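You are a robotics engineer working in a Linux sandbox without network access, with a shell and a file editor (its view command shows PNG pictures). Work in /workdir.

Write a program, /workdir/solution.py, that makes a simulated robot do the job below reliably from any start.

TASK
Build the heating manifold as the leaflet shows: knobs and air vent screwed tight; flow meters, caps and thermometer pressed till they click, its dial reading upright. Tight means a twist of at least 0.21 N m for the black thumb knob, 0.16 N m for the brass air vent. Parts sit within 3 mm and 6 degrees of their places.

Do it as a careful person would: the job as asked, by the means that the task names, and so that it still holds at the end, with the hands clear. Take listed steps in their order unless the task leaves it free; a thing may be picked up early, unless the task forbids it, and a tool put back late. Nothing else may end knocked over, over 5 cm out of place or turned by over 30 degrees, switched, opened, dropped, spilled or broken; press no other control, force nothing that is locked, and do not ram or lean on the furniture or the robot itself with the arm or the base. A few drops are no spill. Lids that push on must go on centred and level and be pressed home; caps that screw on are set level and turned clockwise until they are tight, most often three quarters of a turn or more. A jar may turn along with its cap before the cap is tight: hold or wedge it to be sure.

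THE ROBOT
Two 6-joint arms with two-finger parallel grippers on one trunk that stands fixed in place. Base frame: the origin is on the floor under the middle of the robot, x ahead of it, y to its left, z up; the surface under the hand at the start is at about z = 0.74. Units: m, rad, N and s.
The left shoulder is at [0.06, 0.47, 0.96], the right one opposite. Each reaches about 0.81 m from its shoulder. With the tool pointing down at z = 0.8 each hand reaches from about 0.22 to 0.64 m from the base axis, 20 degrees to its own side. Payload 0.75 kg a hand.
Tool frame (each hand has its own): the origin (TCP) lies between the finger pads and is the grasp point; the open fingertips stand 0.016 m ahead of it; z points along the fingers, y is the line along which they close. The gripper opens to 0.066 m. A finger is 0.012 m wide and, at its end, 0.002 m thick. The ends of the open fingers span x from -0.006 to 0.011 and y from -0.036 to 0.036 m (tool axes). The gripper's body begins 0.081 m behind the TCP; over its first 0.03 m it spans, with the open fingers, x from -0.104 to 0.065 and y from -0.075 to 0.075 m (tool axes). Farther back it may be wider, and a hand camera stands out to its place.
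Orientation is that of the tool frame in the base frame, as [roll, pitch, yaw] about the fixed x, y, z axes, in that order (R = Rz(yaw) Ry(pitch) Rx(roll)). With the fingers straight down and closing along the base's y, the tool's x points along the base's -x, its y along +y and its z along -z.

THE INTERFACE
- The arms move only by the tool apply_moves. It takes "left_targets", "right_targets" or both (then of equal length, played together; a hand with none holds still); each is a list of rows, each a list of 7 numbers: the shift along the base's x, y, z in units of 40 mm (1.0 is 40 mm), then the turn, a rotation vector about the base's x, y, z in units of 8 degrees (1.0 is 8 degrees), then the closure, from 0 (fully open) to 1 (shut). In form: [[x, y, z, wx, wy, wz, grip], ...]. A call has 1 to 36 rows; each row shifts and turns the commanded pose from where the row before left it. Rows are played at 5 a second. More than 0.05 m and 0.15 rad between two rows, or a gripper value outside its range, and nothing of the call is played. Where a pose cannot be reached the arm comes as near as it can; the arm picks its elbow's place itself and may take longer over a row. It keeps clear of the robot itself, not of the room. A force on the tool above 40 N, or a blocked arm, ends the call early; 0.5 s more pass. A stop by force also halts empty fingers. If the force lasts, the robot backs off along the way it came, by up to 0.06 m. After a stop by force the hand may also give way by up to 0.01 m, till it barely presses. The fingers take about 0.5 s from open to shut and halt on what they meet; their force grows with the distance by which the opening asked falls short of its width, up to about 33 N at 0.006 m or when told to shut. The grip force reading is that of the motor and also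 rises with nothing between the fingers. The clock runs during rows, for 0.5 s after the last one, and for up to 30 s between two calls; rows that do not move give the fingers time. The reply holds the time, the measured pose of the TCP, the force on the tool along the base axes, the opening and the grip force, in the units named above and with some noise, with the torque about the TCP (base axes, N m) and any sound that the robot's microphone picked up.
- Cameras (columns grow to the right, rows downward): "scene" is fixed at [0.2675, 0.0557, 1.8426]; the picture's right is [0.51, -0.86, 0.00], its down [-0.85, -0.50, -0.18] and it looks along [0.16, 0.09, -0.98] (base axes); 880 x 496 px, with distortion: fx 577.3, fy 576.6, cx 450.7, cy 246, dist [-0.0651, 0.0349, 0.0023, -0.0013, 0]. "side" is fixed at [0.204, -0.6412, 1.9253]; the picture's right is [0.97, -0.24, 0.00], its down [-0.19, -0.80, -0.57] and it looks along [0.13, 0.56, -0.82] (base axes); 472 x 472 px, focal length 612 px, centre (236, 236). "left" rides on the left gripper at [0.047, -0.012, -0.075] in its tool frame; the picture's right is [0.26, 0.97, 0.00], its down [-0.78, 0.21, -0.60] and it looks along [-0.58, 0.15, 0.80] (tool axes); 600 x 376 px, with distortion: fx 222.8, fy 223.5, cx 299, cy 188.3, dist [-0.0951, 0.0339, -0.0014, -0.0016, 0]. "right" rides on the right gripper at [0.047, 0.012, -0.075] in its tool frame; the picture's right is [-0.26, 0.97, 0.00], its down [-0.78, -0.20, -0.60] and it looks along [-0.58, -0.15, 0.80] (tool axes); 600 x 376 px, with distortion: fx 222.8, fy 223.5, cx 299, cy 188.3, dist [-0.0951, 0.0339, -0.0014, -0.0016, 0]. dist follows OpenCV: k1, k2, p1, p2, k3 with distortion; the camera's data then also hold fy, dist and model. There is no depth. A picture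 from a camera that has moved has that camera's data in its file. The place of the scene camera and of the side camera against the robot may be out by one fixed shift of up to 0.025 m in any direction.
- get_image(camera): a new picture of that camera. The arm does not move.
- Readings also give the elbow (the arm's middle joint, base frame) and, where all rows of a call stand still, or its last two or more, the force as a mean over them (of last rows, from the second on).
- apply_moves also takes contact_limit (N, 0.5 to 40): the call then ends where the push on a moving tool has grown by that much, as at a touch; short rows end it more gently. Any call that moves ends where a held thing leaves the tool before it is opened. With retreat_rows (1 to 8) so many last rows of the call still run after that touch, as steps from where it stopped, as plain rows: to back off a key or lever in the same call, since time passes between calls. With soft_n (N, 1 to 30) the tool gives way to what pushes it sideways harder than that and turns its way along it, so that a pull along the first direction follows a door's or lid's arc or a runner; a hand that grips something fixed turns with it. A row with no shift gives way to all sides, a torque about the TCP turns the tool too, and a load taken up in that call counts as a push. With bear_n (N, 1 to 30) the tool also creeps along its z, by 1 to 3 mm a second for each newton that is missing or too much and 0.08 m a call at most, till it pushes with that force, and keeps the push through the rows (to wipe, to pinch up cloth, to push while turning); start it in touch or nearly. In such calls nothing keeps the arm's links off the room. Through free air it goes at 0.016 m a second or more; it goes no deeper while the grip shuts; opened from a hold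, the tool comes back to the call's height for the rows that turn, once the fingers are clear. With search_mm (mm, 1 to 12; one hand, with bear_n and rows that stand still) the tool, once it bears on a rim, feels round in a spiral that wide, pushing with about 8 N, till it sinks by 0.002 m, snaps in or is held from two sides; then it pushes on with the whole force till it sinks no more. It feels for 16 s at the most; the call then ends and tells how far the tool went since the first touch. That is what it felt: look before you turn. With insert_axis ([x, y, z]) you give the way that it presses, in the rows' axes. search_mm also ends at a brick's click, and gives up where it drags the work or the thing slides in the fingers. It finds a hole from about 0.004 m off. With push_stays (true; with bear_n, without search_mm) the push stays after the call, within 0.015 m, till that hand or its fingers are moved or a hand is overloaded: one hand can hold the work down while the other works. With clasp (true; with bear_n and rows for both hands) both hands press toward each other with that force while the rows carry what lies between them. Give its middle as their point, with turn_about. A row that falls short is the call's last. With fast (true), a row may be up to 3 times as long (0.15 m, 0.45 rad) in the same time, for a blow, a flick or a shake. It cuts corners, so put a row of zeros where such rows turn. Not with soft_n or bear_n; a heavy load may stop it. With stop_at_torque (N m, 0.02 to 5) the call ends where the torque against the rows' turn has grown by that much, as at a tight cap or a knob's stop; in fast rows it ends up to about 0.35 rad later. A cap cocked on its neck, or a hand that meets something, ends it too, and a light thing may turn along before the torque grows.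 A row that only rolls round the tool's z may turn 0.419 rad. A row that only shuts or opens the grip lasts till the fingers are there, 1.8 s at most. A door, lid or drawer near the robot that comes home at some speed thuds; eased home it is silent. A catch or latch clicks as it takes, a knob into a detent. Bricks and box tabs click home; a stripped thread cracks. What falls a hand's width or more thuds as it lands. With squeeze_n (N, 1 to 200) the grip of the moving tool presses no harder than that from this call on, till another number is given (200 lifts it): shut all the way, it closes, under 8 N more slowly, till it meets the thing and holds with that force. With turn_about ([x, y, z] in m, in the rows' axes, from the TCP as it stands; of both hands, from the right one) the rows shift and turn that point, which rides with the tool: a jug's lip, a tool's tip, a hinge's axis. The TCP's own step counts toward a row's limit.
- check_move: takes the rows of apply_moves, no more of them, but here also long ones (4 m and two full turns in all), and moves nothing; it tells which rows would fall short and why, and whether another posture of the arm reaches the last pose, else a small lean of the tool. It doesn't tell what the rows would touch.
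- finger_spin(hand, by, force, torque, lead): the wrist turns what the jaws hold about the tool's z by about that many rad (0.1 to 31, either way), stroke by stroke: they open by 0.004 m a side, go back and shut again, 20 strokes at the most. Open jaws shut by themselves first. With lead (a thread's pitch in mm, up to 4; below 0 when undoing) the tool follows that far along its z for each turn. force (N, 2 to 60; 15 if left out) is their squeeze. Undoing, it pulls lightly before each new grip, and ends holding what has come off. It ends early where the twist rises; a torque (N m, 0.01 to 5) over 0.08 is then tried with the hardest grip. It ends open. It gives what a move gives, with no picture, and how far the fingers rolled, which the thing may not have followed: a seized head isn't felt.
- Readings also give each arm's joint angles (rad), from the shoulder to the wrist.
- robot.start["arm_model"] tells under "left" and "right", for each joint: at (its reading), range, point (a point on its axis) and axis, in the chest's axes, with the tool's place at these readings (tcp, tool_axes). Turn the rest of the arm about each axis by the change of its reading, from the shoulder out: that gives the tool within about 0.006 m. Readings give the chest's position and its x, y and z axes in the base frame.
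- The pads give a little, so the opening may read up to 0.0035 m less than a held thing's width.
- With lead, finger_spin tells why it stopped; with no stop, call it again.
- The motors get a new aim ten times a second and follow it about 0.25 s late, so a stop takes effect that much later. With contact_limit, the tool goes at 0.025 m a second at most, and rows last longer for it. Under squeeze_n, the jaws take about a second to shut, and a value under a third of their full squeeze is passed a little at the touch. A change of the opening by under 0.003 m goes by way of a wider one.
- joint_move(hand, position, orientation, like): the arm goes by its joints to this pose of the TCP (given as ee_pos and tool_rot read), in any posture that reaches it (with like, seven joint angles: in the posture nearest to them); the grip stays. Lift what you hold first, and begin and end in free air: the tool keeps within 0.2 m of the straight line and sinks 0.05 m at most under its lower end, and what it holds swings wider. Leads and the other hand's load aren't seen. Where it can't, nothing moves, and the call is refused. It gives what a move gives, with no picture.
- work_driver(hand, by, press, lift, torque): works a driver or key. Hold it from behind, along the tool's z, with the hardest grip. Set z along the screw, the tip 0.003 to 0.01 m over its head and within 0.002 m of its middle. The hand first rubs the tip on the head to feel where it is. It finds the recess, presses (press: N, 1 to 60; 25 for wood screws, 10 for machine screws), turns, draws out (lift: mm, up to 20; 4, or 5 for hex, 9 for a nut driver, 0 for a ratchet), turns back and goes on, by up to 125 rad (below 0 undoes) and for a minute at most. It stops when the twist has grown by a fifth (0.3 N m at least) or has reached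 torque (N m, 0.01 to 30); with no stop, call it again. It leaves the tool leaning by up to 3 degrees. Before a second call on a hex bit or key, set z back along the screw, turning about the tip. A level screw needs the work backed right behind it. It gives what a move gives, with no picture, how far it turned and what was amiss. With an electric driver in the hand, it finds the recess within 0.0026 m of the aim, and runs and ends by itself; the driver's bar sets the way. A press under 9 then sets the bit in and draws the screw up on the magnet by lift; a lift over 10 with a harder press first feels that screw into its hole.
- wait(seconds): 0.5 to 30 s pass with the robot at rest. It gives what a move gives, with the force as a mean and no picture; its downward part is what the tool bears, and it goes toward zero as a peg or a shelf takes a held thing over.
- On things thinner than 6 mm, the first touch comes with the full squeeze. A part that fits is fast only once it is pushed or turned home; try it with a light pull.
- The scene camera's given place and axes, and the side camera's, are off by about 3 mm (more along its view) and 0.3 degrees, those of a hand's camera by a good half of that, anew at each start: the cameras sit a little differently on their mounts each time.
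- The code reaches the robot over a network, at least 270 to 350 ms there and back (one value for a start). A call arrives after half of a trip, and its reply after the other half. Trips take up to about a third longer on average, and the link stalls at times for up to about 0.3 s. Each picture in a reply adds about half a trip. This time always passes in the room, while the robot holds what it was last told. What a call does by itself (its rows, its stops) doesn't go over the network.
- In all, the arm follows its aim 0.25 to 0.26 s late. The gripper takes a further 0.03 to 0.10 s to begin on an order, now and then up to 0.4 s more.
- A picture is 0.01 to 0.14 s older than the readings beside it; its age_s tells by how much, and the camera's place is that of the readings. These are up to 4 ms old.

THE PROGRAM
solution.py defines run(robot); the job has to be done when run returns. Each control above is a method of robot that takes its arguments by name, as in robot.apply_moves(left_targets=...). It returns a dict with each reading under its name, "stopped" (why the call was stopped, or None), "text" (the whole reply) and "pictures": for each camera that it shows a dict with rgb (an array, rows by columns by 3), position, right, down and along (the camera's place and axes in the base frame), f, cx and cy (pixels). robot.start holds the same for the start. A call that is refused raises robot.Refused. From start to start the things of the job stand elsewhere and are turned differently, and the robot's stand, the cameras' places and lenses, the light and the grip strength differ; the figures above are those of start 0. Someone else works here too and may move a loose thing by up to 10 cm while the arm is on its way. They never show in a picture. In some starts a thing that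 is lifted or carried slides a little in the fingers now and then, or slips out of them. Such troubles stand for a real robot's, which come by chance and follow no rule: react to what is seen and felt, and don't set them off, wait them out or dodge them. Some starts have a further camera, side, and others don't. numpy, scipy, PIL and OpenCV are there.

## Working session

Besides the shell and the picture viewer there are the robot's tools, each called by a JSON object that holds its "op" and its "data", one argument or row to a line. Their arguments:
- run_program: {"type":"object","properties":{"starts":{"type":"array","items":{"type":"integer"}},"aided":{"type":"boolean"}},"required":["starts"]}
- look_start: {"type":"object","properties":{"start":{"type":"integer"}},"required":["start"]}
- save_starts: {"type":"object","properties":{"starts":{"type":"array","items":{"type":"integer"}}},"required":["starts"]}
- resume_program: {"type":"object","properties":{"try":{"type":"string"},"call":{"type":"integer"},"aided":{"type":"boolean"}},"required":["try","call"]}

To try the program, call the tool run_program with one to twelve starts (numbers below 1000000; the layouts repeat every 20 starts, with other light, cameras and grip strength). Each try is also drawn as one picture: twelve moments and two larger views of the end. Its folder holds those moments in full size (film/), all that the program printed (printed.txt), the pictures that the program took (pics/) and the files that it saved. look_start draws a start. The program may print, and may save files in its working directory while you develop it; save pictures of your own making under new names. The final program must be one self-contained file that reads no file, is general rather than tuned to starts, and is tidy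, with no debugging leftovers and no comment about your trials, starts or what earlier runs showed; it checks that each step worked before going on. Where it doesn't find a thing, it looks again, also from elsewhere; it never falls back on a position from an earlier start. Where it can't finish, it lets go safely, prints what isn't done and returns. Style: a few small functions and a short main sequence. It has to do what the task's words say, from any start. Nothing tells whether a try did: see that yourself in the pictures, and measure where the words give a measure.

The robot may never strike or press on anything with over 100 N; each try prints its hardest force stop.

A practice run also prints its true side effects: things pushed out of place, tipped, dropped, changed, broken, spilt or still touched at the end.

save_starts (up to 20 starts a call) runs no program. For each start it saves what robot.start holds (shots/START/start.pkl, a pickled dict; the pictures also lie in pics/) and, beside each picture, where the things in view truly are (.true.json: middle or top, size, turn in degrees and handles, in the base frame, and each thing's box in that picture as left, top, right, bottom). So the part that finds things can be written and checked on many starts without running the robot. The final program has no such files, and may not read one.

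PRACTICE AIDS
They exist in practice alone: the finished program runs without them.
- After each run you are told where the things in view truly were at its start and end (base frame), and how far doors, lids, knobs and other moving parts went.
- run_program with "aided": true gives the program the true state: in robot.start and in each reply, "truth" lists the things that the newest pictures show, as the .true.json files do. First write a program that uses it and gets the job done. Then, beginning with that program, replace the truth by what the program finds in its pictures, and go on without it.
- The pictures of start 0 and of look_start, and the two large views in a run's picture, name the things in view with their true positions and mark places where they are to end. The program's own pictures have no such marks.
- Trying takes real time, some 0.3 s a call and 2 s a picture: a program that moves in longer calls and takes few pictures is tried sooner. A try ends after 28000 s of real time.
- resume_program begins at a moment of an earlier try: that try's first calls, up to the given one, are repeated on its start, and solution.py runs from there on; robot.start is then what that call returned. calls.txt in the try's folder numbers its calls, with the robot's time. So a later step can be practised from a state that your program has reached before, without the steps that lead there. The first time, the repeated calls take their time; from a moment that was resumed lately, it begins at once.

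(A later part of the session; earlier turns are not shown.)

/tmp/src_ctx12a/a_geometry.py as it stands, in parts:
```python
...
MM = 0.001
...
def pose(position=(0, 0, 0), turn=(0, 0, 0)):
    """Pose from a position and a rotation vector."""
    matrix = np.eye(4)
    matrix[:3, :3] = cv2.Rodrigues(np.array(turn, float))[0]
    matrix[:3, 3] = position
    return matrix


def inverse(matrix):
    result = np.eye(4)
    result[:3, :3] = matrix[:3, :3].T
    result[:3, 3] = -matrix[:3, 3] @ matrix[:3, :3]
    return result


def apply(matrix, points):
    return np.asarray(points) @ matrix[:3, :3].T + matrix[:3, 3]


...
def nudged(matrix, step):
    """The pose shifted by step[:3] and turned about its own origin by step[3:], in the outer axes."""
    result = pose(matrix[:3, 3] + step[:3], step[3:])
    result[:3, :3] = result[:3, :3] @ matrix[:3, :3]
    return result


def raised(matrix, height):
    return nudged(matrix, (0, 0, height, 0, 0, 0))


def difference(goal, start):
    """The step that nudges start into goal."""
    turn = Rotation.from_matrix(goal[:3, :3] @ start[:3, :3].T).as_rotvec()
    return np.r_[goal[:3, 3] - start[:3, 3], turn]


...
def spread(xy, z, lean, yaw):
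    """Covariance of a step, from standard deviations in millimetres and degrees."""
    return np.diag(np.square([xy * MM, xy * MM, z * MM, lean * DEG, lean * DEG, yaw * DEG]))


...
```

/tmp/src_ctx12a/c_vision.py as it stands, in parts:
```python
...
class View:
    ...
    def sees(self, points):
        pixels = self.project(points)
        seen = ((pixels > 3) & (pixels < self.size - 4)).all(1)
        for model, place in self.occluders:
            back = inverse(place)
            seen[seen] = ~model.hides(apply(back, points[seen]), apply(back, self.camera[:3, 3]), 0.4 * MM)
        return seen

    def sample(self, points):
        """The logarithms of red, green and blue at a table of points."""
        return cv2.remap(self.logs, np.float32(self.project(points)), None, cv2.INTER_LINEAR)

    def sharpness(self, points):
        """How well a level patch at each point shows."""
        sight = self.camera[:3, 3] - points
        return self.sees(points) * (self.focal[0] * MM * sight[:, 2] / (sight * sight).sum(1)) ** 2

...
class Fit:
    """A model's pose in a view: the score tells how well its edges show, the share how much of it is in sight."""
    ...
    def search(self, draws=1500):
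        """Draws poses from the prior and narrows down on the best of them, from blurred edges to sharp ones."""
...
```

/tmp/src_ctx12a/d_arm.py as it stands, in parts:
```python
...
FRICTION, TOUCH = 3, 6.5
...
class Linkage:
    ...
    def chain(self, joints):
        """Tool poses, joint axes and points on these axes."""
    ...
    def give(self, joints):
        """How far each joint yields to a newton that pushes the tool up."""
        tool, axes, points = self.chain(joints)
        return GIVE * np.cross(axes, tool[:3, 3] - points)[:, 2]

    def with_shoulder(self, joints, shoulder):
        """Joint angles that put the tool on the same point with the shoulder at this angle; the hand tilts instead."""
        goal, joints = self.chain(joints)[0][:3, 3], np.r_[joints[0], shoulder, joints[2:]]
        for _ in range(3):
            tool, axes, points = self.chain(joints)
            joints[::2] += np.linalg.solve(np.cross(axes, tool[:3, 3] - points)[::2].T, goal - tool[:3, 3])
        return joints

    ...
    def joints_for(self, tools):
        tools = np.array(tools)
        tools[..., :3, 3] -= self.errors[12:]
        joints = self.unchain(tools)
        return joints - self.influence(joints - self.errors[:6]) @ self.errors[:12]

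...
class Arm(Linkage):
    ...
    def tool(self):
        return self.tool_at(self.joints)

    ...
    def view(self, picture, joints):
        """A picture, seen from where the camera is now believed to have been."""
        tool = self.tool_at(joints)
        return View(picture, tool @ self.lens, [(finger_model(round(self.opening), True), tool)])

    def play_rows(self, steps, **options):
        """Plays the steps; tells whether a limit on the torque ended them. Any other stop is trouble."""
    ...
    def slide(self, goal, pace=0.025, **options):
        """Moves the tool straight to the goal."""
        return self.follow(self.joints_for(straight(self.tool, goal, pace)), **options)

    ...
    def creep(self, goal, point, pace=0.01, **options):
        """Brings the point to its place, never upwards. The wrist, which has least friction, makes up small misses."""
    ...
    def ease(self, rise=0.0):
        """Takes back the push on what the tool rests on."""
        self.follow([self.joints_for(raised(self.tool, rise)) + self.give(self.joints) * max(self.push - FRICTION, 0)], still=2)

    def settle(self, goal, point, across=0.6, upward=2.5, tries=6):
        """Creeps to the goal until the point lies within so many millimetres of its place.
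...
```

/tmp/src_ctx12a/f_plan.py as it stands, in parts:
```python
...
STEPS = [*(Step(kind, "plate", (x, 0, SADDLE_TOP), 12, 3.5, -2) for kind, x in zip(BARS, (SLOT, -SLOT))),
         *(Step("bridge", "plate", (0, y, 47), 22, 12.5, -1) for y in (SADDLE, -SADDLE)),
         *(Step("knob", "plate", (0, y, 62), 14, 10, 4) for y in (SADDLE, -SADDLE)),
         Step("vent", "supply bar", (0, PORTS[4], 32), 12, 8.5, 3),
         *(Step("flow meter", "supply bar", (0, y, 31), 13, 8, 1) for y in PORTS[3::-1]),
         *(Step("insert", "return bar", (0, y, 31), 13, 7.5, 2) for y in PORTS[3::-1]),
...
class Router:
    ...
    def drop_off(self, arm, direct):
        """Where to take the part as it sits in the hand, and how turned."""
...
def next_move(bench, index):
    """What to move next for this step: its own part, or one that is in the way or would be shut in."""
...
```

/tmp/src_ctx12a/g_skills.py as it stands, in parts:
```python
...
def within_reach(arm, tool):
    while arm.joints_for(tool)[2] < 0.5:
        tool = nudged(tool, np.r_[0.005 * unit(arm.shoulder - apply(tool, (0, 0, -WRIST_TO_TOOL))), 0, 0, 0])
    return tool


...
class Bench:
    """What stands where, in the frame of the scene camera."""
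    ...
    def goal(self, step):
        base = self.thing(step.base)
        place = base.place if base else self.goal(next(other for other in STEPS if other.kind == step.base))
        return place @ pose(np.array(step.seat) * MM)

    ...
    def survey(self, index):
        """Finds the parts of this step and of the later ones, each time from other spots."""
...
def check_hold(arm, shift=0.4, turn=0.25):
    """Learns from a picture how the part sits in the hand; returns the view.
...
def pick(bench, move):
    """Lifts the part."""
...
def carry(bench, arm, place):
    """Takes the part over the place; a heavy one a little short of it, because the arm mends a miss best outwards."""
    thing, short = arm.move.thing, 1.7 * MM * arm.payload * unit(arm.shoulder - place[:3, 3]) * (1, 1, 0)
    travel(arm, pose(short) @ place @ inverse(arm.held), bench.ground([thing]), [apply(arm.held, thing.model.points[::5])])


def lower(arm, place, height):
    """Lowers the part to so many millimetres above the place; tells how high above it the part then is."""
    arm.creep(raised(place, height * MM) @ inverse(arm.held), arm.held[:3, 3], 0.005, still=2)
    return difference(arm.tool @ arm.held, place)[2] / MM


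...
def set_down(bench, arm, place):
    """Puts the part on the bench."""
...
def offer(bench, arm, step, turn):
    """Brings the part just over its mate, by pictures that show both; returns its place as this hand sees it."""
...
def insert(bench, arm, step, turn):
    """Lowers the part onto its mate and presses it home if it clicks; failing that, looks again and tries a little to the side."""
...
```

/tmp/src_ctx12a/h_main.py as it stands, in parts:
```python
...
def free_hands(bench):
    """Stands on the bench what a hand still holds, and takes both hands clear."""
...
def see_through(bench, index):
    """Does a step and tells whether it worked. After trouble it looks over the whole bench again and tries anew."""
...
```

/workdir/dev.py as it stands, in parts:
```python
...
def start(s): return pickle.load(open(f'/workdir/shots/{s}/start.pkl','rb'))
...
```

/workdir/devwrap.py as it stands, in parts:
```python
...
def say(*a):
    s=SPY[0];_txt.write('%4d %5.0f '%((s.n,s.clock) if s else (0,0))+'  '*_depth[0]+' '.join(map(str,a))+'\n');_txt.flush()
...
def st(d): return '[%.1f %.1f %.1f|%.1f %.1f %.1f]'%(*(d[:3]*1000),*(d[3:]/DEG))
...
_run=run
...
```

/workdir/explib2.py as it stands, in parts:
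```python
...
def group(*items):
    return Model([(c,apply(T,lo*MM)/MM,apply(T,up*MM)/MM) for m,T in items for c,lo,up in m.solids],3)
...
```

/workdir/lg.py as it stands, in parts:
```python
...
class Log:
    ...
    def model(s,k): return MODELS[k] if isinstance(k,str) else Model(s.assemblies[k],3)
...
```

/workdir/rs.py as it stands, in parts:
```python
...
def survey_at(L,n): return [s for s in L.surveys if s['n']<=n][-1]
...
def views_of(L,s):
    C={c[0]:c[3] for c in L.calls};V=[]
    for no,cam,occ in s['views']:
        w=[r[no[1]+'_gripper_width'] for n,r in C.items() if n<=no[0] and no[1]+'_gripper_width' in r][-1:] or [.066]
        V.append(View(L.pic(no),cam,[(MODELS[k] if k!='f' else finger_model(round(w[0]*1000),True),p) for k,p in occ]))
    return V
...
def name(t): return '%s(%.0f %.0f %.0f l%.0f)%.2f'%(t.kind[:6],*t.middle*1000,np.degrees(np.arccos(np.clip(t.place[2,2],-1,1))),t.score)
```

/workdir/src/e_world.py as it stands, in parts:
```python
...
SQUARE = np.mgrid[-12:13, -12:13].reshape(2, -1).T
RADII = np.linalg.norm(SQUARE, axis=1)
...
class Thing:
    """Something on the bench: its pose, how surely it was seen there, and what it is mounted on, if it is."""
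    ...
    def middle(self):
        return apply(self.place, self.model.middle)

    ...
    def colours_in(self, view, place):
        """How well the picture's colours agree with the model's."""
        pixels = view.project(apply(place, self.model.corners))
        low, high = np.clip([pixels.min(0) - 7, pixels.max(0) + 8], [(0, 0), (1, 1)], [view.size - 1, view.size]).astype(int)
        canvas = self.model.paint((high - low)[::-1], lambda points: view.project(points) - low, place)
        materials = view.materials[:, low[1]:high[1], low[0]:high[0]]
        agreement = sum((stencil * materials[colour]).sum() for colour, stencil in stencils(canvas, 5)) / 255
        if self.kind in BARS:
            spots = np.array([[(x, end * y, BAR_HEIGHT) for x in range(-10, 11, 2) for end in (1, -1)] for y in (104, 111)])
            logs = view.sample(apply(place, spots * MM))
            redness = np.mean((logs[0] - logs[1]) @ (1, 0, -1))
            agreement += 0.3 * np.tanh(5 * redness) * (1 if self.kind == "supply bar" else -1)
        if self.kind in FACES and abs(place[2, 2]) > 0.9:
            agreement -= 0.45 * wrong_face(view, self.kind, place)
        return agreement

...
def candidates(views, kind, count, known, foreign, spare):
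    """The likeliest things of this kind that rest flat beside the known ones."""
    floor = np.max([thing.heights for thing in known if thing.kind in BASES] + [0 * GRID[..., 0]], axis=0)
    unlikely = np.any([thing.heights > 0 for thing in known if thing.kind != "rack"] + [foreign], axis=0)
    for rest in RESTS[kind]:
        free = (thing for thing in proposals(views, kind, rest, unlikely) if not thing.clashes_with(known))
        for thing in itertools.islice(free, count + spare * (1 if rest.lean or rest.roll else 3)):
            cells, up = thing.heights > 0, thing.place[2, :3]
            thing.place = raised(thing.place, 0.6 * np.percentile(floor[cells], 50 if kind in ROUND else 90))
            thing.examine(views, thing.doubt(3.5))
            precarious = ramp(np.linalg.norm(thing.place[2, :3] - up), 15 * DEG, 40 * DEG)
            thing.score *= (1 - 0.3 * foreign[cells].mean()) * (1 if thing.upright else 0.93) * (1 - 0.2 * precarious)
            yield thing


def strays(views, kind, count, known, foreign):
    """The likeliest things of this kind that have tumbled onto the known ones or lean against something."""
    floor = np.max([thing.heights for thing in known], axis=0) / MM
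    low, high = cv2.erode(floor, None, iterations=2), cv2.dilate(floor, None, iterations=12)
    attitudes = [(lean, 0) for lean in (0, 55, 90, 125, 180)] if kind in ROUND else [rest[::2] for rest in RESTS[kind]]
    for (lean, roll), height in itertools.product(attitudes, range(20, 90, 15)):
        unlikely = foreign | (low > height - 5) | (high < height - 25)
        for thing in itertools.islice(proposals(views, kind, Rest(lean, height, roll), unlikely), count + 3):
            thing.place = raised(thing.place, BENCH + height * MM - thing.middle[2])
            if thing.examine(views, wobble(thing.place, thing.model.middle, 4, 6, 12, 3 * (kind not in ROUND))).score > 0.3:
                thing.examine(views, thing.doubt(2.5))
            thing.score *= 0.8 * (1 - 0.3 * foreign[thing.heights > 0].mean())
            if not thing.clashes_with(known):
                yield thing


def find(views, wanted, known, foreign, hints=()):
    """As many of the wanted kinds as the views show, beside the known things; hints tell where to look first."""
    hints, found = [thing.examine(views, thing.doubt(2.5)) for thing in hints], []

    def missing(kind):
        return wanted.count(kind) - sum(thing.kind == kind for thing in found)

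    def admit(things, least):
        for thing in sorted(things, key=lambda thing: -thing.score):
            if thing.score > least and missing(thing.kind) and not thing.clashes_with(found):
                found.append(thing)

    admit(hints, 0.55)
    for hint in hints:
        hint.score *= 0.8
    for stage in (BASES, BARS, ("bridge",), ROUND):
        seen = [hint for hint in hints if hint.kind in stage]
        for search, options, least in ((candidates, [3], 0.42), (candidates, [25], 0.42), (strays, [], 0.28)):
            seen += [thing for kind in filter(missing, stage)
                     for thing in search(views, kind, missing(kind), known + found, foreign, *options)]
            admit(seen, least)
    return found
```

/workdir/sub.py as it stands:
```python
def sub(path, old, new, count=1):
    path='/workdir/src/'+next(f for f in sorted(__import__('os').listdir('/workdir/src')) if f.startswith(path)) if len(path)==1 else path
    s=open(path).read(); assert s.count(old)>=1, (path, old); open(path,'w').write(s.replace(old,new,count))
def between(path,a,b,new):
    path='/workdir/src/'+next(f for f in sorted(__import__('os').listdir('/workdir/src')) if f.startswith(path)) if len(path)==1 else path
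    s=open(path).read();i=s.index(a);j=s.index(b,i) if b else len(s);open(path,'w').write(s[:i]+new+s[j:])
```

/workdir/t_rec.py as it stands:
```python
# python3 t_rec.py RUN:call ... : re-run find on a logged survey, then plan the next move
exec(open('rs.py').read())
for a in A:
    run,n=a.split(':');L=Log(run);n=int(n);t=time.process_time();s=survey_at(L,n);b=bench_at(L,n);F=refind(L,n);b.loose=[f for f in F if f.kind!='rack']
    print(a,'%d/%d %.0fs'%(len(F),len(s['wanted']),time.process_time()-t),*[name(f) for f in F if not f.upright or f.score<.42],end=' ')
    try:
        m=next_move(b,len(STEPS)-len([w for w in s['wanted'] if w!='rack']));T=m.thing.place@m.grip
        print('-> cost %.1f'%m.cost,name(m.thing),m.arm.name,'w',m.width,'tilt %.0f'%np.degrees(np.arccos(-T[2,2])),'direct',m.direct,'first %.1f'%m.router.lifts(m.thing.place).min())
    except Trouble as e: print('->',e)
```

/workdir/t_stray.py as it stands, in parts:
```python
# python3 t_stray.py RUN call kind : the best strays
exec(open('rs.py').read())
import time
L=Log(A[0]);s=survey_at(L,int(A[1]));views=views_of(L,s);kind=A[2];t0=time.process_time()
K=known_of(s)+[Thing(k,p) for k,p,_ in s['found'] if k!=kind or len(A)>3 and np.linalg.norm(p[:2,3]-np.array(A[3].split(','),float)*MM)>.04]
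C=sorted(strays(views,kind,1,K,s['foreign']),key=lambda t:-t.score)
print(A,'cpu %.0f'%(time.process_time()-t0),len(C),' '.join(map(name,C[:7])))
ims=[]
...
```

View /workdir/v/a.png

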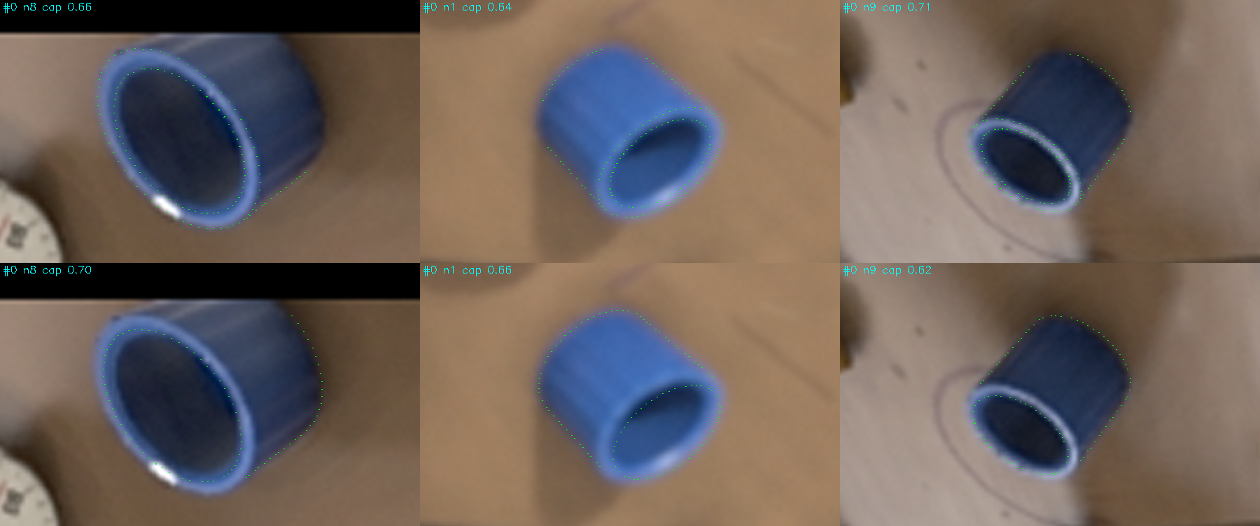

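```bash
cd /workdir && cat > /tmp/a.py <<'E'
exec(open('rs.py').read())
def unev(view,place,R):
    patch=SQUARE[RADII<R];points=apply(place,np.insert(patch*MM,2,(0 if place[2,2]<0 else 35.2)*MM,axis=1))
    if not view.sees(points).all(): return np.nan
    logs,slope=view.sample(points[None])[0],np.insert(patch,2,1,axis=1)
    return np.sqrt(np.square(logs-slope@np.linalg.pinv(slope)@logs).mean(1)).mean()
U={10.5:[],12.1:[],12.7:[]}
for run,n in [('030_1042',508),('030_1049',0),('030_217',0),('030_219',0),('030_220',0),('030_221',0),('030_225',0),('030_227',0),('030_228',0),('030_233',0),('029_202',0),('029_203',0),('029_204',0),('029_212',0)]:
    L=Log(run)
    for s in ([survey_at(L,n)] if n else L.surveys[:1]+[x for x in L.surveys if any(k=='cap' and p[2,2]<-.9 for k,p,_ in x['found'])][:1]):
      views=views_of(L,s)
      for k,p,sc in s['found']:
        if k!='cap' or abs(p[2,2])<.9: continue
        t=Thing(k,p);fl=p[2,2]<0 or (run=='030_1042' and np.linalg.norm(t.middle[:2]-(.343,.114))<.02)
        core=apply(p,t.model.core[::7]);w=np.array([v.sharpness(core).mean()*v.sees(core).mean()**2 for v in views])
        for i in np.argsort(-w)[:3]:
            q=p if p[2,2]>0 else p@pose((0,0,35.2*MM),(np.pi,0,0))
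            a=Fit(views[i],t.model,q,spread(1.5,1.5,.4,.3)).place;b=Fit(views[i],t.model,q@pose((0,0,35.2*MM),(np.pi,0,0)),spread(1.5,1.5,.4,.3)).place
            for R in U: U[R].append((fl,unev(views[i],a,R),unev(views[i],b,R)))
for R,u in U.items():
    u=np.array(u);print(R,'upright pct',np.nanpercentile(u[u[:,0]==0,1],(50,90,97,100)),np.nanpercentile(u[u[:,0]==0,2],(50,90,97,100)),'flipped',np.sort(u[u[:,0]==1,1]),np.sort(u[u[:,0]==1,2]))
E
python3 - < /tmp/a.py
```

```text
10.5 upright pct [0.02 0.04 0.05 0.06] [0.01 0.02 0.03 0.03] flipped [0.14 0.14 0.19] [0.11 0.14 0.15]
12.1 upright pct [0.05 0.07 0.08 0.09] [0.04 0.05 0.06 0.07] flipped [0.16 0.28 0.31] [0.17 0.29 0.35]
12.7 upright pct [0.07 0.08 0.09 0.1 ] [0.05 0.07 0.08 0.08] flipped [0.17 0.33 0.37] [0.2  0.35 0.42]
```

```bash
cd /workdir && sed -i 's/agreement -= 0.45 \* wrong_face/agreement -= 0.7 * wrong_face/' src/e_world.py && (python3 t_re.py 030_1042:508f 030_219:191 | cut -c1-420 > /tmp/o1 & python3 t_rec.py 030_219:292 029_214:270 ; wait; cat /tmp/o1)
```

```text
030_219:292 18/18 55s bridge(460 133 756 l5)0.36 -> cost 4.7 bridge(578 -58 748 l0)0.63 right w 20 tilt 36 direct False first 1.5
029_214:270 21/21 37s knob(275 -263 749 l0)0.39 -> cost 0.9 supply(372 117 762 l0)0.63 left w 21 tilt 25 direct True first 0.1
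030_1042:508f 16/16 26s odd: insert(263 103 749 l72)0.57 cap(344 115 758 l180)0.54 thermo(326 33 754 l59)0.52 knob(271 -148 753 l93)0.46 vent(318 -93 753 l91)0.45 | rivals: cap(344 115 758 l180)0.54 vs cap(343 114 758 l0)0.45 insert(215 275 754 l0)0.61 vs insert(215 275 750 l180)0.51 insert(260 235 754 l0)0.60 vs insert(260 233 750 l180)0.46 | false: thermo(682 206 757 l0)0.21 cap(442 200 762 l90)0.20
030_219:191 18/18 18s odd: bridge(364 -120 748 l180)0.63 | rivals: bridge(364 -120 748 l180)0.63 vs bridge(364 -122 749 l93)0.47 vent(675 252 772 l0)0.48 vs vent(676 252 765 l180)0.31 insert(256 240 754 l0)0.54 vs insert(257 238 750 l180)0.37 | false: bridge(749 -270 751 l92)0.26 bridge(230 -215 748 l0)0.25
```

```bash
cd /workdir && cat > /tmp/a.py <<'E'
exec(open('sub.py').read())
sub('e','(strays, [], 0.28)','(strays, [], 0.3)')
sub('e','thing.score *= 0.8 * (1 - 0.3','thing.score *= 0.85 * (1 - 0.3')
sub('e','hint.score *= 0.8','hint.score *= 0.85')
sub('e','(1 - 0.3 * foreign[cells].mean())','(1 - 0.3 * unlikely[cells].mean())')
E
python3 - < /tmp/a.py; python3 t_rec.py 030_219:292 030_233:704 > /tmp/o1 & python3 t_rec.py 029_206:135 026_168:904; wait; cat /tmp/o1; cat exp.py; cat mk.sh
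```

```text
029_206:135 18/20 75s flow m(219 244 769 l0)0.36 -> no way to take the supply bar
026_168:904 13/13 57s flow m(461 -36 763 l100)0.37 -> cost 1.1 flow m(576 157 769 l0)0.53 left w 15 tilt 31 direct True first 0.3
030_219:292 18/18 54s bridge(532 263 802 l179)0.37 -> cost 9.3 bridge(532 263 802 l179)0.37 left w 20 tilt 38 direct False first 1.0
030_233:704 14/14 53s vent(521 -2 798 l121)0.41 -> cost 10.7 vent(521 -2 798 l121)0.41 left w 28 tilt 32 direct False first 2.7

def attempt(bench,f,*a):
    try: f(*a);return True
    except (Trouble,bench.robot.Refused) as e:
        say('FAILED',e);free_hands(bench);return False
def router_of(bench,thing): return Router(bench,thing,bench.goal(next(s for s in STEPS if s.kind==thing.kind)))
def shift(bench,thing,lean):
    router=router_of(bench,thing)
    if thing.kind=='thermometer': router.kind='fallen thermometer'
    router.stops=[(spot@a,c) for a in [resting(thing.model,lean,yaw*DEG) for yaw in range(0,360,30)] for spot,c in router.spots(a)]
    move=router.move(direct=False);say('SHIFT',lean,show(move))
    if np.isinf(move.cost): raise Trouble('no way')
    pick(bench,move);place,turn=router.drop_off(move.arm,False);set_down(bench,move.arm,place@turn)
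def report(bench):
    print(bench.robot.n,[(t.kind,int(np.degrees(np.arccos(t.place[2,2])))) for t in bench.loose if not t.upright],len(bench.loose))
def toppled(robot,odd):
    global next_move
    first=[0,1,2,3,4,6,11,15,19];STEPS[:]=[STEPS[i] for i in first+[i for i in range(20) if i not in first]]
    bench=Bench(robot)
    for i in range(4): see_through(bench,i)
    for kind,lean in (('insert',76),('knob',80),('cap',80),('thermometer',80),('vent',80)):
        things=[t for t in bench.loose if t.kind==kind and t.upright]
        if things: attempt(bench,shift,bench,min(things,key=lambda t:router_of(bench,t).efforts(t.place).min()),lean)
    bench.survey(4);report(bench)
    for thing in list(bench.loose):
        lean=({'insert':168,'thermometer':150} if odd else {'knob':160,'cap':165}).get(thing.kind)
        if lean and abs(thing.place[2,2])<0.8: attempt(bench,shift,bench,thing,lean)
    bench.survey(4);report(bench);keep=next_move
    def next_move(bench,index):
        own=[t for t in bench.loose if t.kind==STEPS[index].kind]
        if not hasattr(bench,'pet') or bench.pet[0]!=index: bench.pet=(index,[t.middle for t in own if t.upright] if any(not t.upright for t in own) else [])
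        others=[t for t in own if any(np.linalg.norm(t.middle-m)<.01 for m in bench.pet[1])]
        bench.loose=[t for t in bench.loose if t not in others];bench.fixed+=others
        try: return keep(bench,index)
        finally: bench.fixed=[t for t in bench.fixed if t not in others];bench.loose+=others
    for i in range(4,9): print(STEPS[i].kind,see_through(bench,i),robot.n)
    free_hands(bench)
def MAIN(robot):
    import re
    n=int(re.search(r'start(\d+)',os.getcwd()).group(1))
    return toppled(robot,n%2) if n>=1000 else _run(robot)
#!/bin/sh
# mk.sh final | dev | exp
cd /workdir
case "$1" in
 final) cat src/[a-h]_*.py > solution.py;;
 dev) cat src/[a-h]_*.py devwrap.py > solution.py;;
 exp) cat src/[a-h]_*.py devwrap.py exp.py > solution.py;;
esac
python3 -c "import ast;ast.parse(open('solution.py').read())"
```

```bash
cd /workdir && cp exp.py exp_030.py && cat > exp.py <<'E'

def attempt(bench,f,*a):
    try: f(*a);return True
    except (Trouble,bench.robot.Refused) as e:
        say('FAILED',e);free_hands(bench);return False
def led(arm,aims):
    tools=arm.chain(np.array([arm.joints,*aims]))[0]
    arm.play_rows([difference(b,a) for a,b in zip(tools,tools[1:])])
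def m_press(arm,place):
    arm.ease();arm.creep(raised(place,difference(arm.tool@arm.held,place)[2])@inverse(arm.held),arm.held[:3,3],0.005)
    q=arm.joints;g=arm.give(q);led(arm,[q-g*f for f in (3,6,9,12,12,12,12,8,4,0)])
def m_spiral(arm,place,force=3.5):
    arm.ease();q,tool=arm.joints,arm.tool;c=difference(place,tool@arm.held)[:2];g=arm.give(q);k=np.arange(1,37)
    z=np.interp(k,(0,3,32,35),(0,1.2,4.5,0))*MM*np.exp(2j*np.pi*k/8)+complex(*c)*np.minimum(k/3,1);f=np.interp(k,(0,3,33,36),(0,force,force,0))
    led(arm,[arm.with_shoulder(arm.joints_for(pose((w.real,w.imag,0))@tool),q[1])-g*n for w,n in zip(z,f)])
def m_search(arm,place):
    arm.ease()
    try: arm.play_rows([np.zeros(6)]*5,bear_n=3,insert_axis=[0,0,-1],search_mm=4)
    except Trouble as e: print('   stop:',str(e)[25:90])
def trials(bench,index,count,seed):
    step=STEPS[index];rng=np.random.default_rng(seed)
    for _ in range(4):
        move=next_move(bench,index);pick(bench,move);arm=move.arm;place,turn=move.router.drop_off(arm,move.direct)
        if place is move.router.goal: break
        set_down(bench,arm,place@turn)
    else: return
    carry(bench,arm,raised(bench.goal(step)@turn,(step.mouth+40)*MM));methods=itertools.cycle(np.roll([m_press,m_spiral,m_search],seed))
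    for t in range(count):
        a=rng.uniform(0,2*np.pi);shift=1.6*np.array([np.cos(a),np.sin(a)]);true=offer(bench,arm,step,turn);place=nudged(true,np.r_[shift,0,0,0,0]*MM)
        arm.settle(raised(place,(step.mouth+7)*MM)@inverse(arm.held),arm.held[:3,3],upward=3.5,tries=3)
        lower(arm,place,step.mouth+2);h=lower(arm,place,step.mouth-7);out=['T',step.kind,arm.name[0],'tilt%.0f'%np.degrees(np.arccos(-arm.tool[2,2])),'n%d'%bench.robot.n,'h %.1f'%h]
        if h<step.mouth-2.5: h=lower(arm,place,step.rest);out+=['h %.1f'%h]
        if h>step.within-1.5:
            m=next(methods);m(arm,place);out+=[m.__name__,st(difference(arm.tool@arm.held,true)),'f%.0f'%arm.push]
            h=difference(arm.tool@arm.held,place)[2]/MM
            if h<step.mouth-2.5: h=lower(arm,nudged(place,difference(arm.tool@arm.held,place)*(1,1,0,0,0,0)),step.rest)
            out+=['-> %.1f'%h]
        out+=['at',st(difference(arm.tool@arm.held,true)),'w%.1f'%arm.opening]
        if arm.push>TOUCH: arm.ease()
        arm.slide(within_reach(arm,raised(arm.tool,0.05)),0.012,still=2);was=arm.held;check_hold(arm,1,0.7)
        print(*out,'held',st(difference(arm.tool@arm.held,arm.tool@was)),flush=True)
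    place,turn=move.router.drop_off(arm,False);set_down(bench,arm,place@turn)
def wiggles(robot,n):
    bench=Bench(robot)
    for i in range(3): see_through(bench,i)
    for index,count in ((4,8),(6,10),(11+n%4,12)):
        if not attempt(bench,trials,bench,index,count,n+index): bench.survey(3)
    free_hands(bench)
def MAIN(robot):
    import re
    n=int(re.search(r'start(\d+)',os.getcwd()).group(1))
    return wiggles(robot,n) if n>=1000 else _run(robot)
E
sh mk.sh exp
```

```text
(no output)
```

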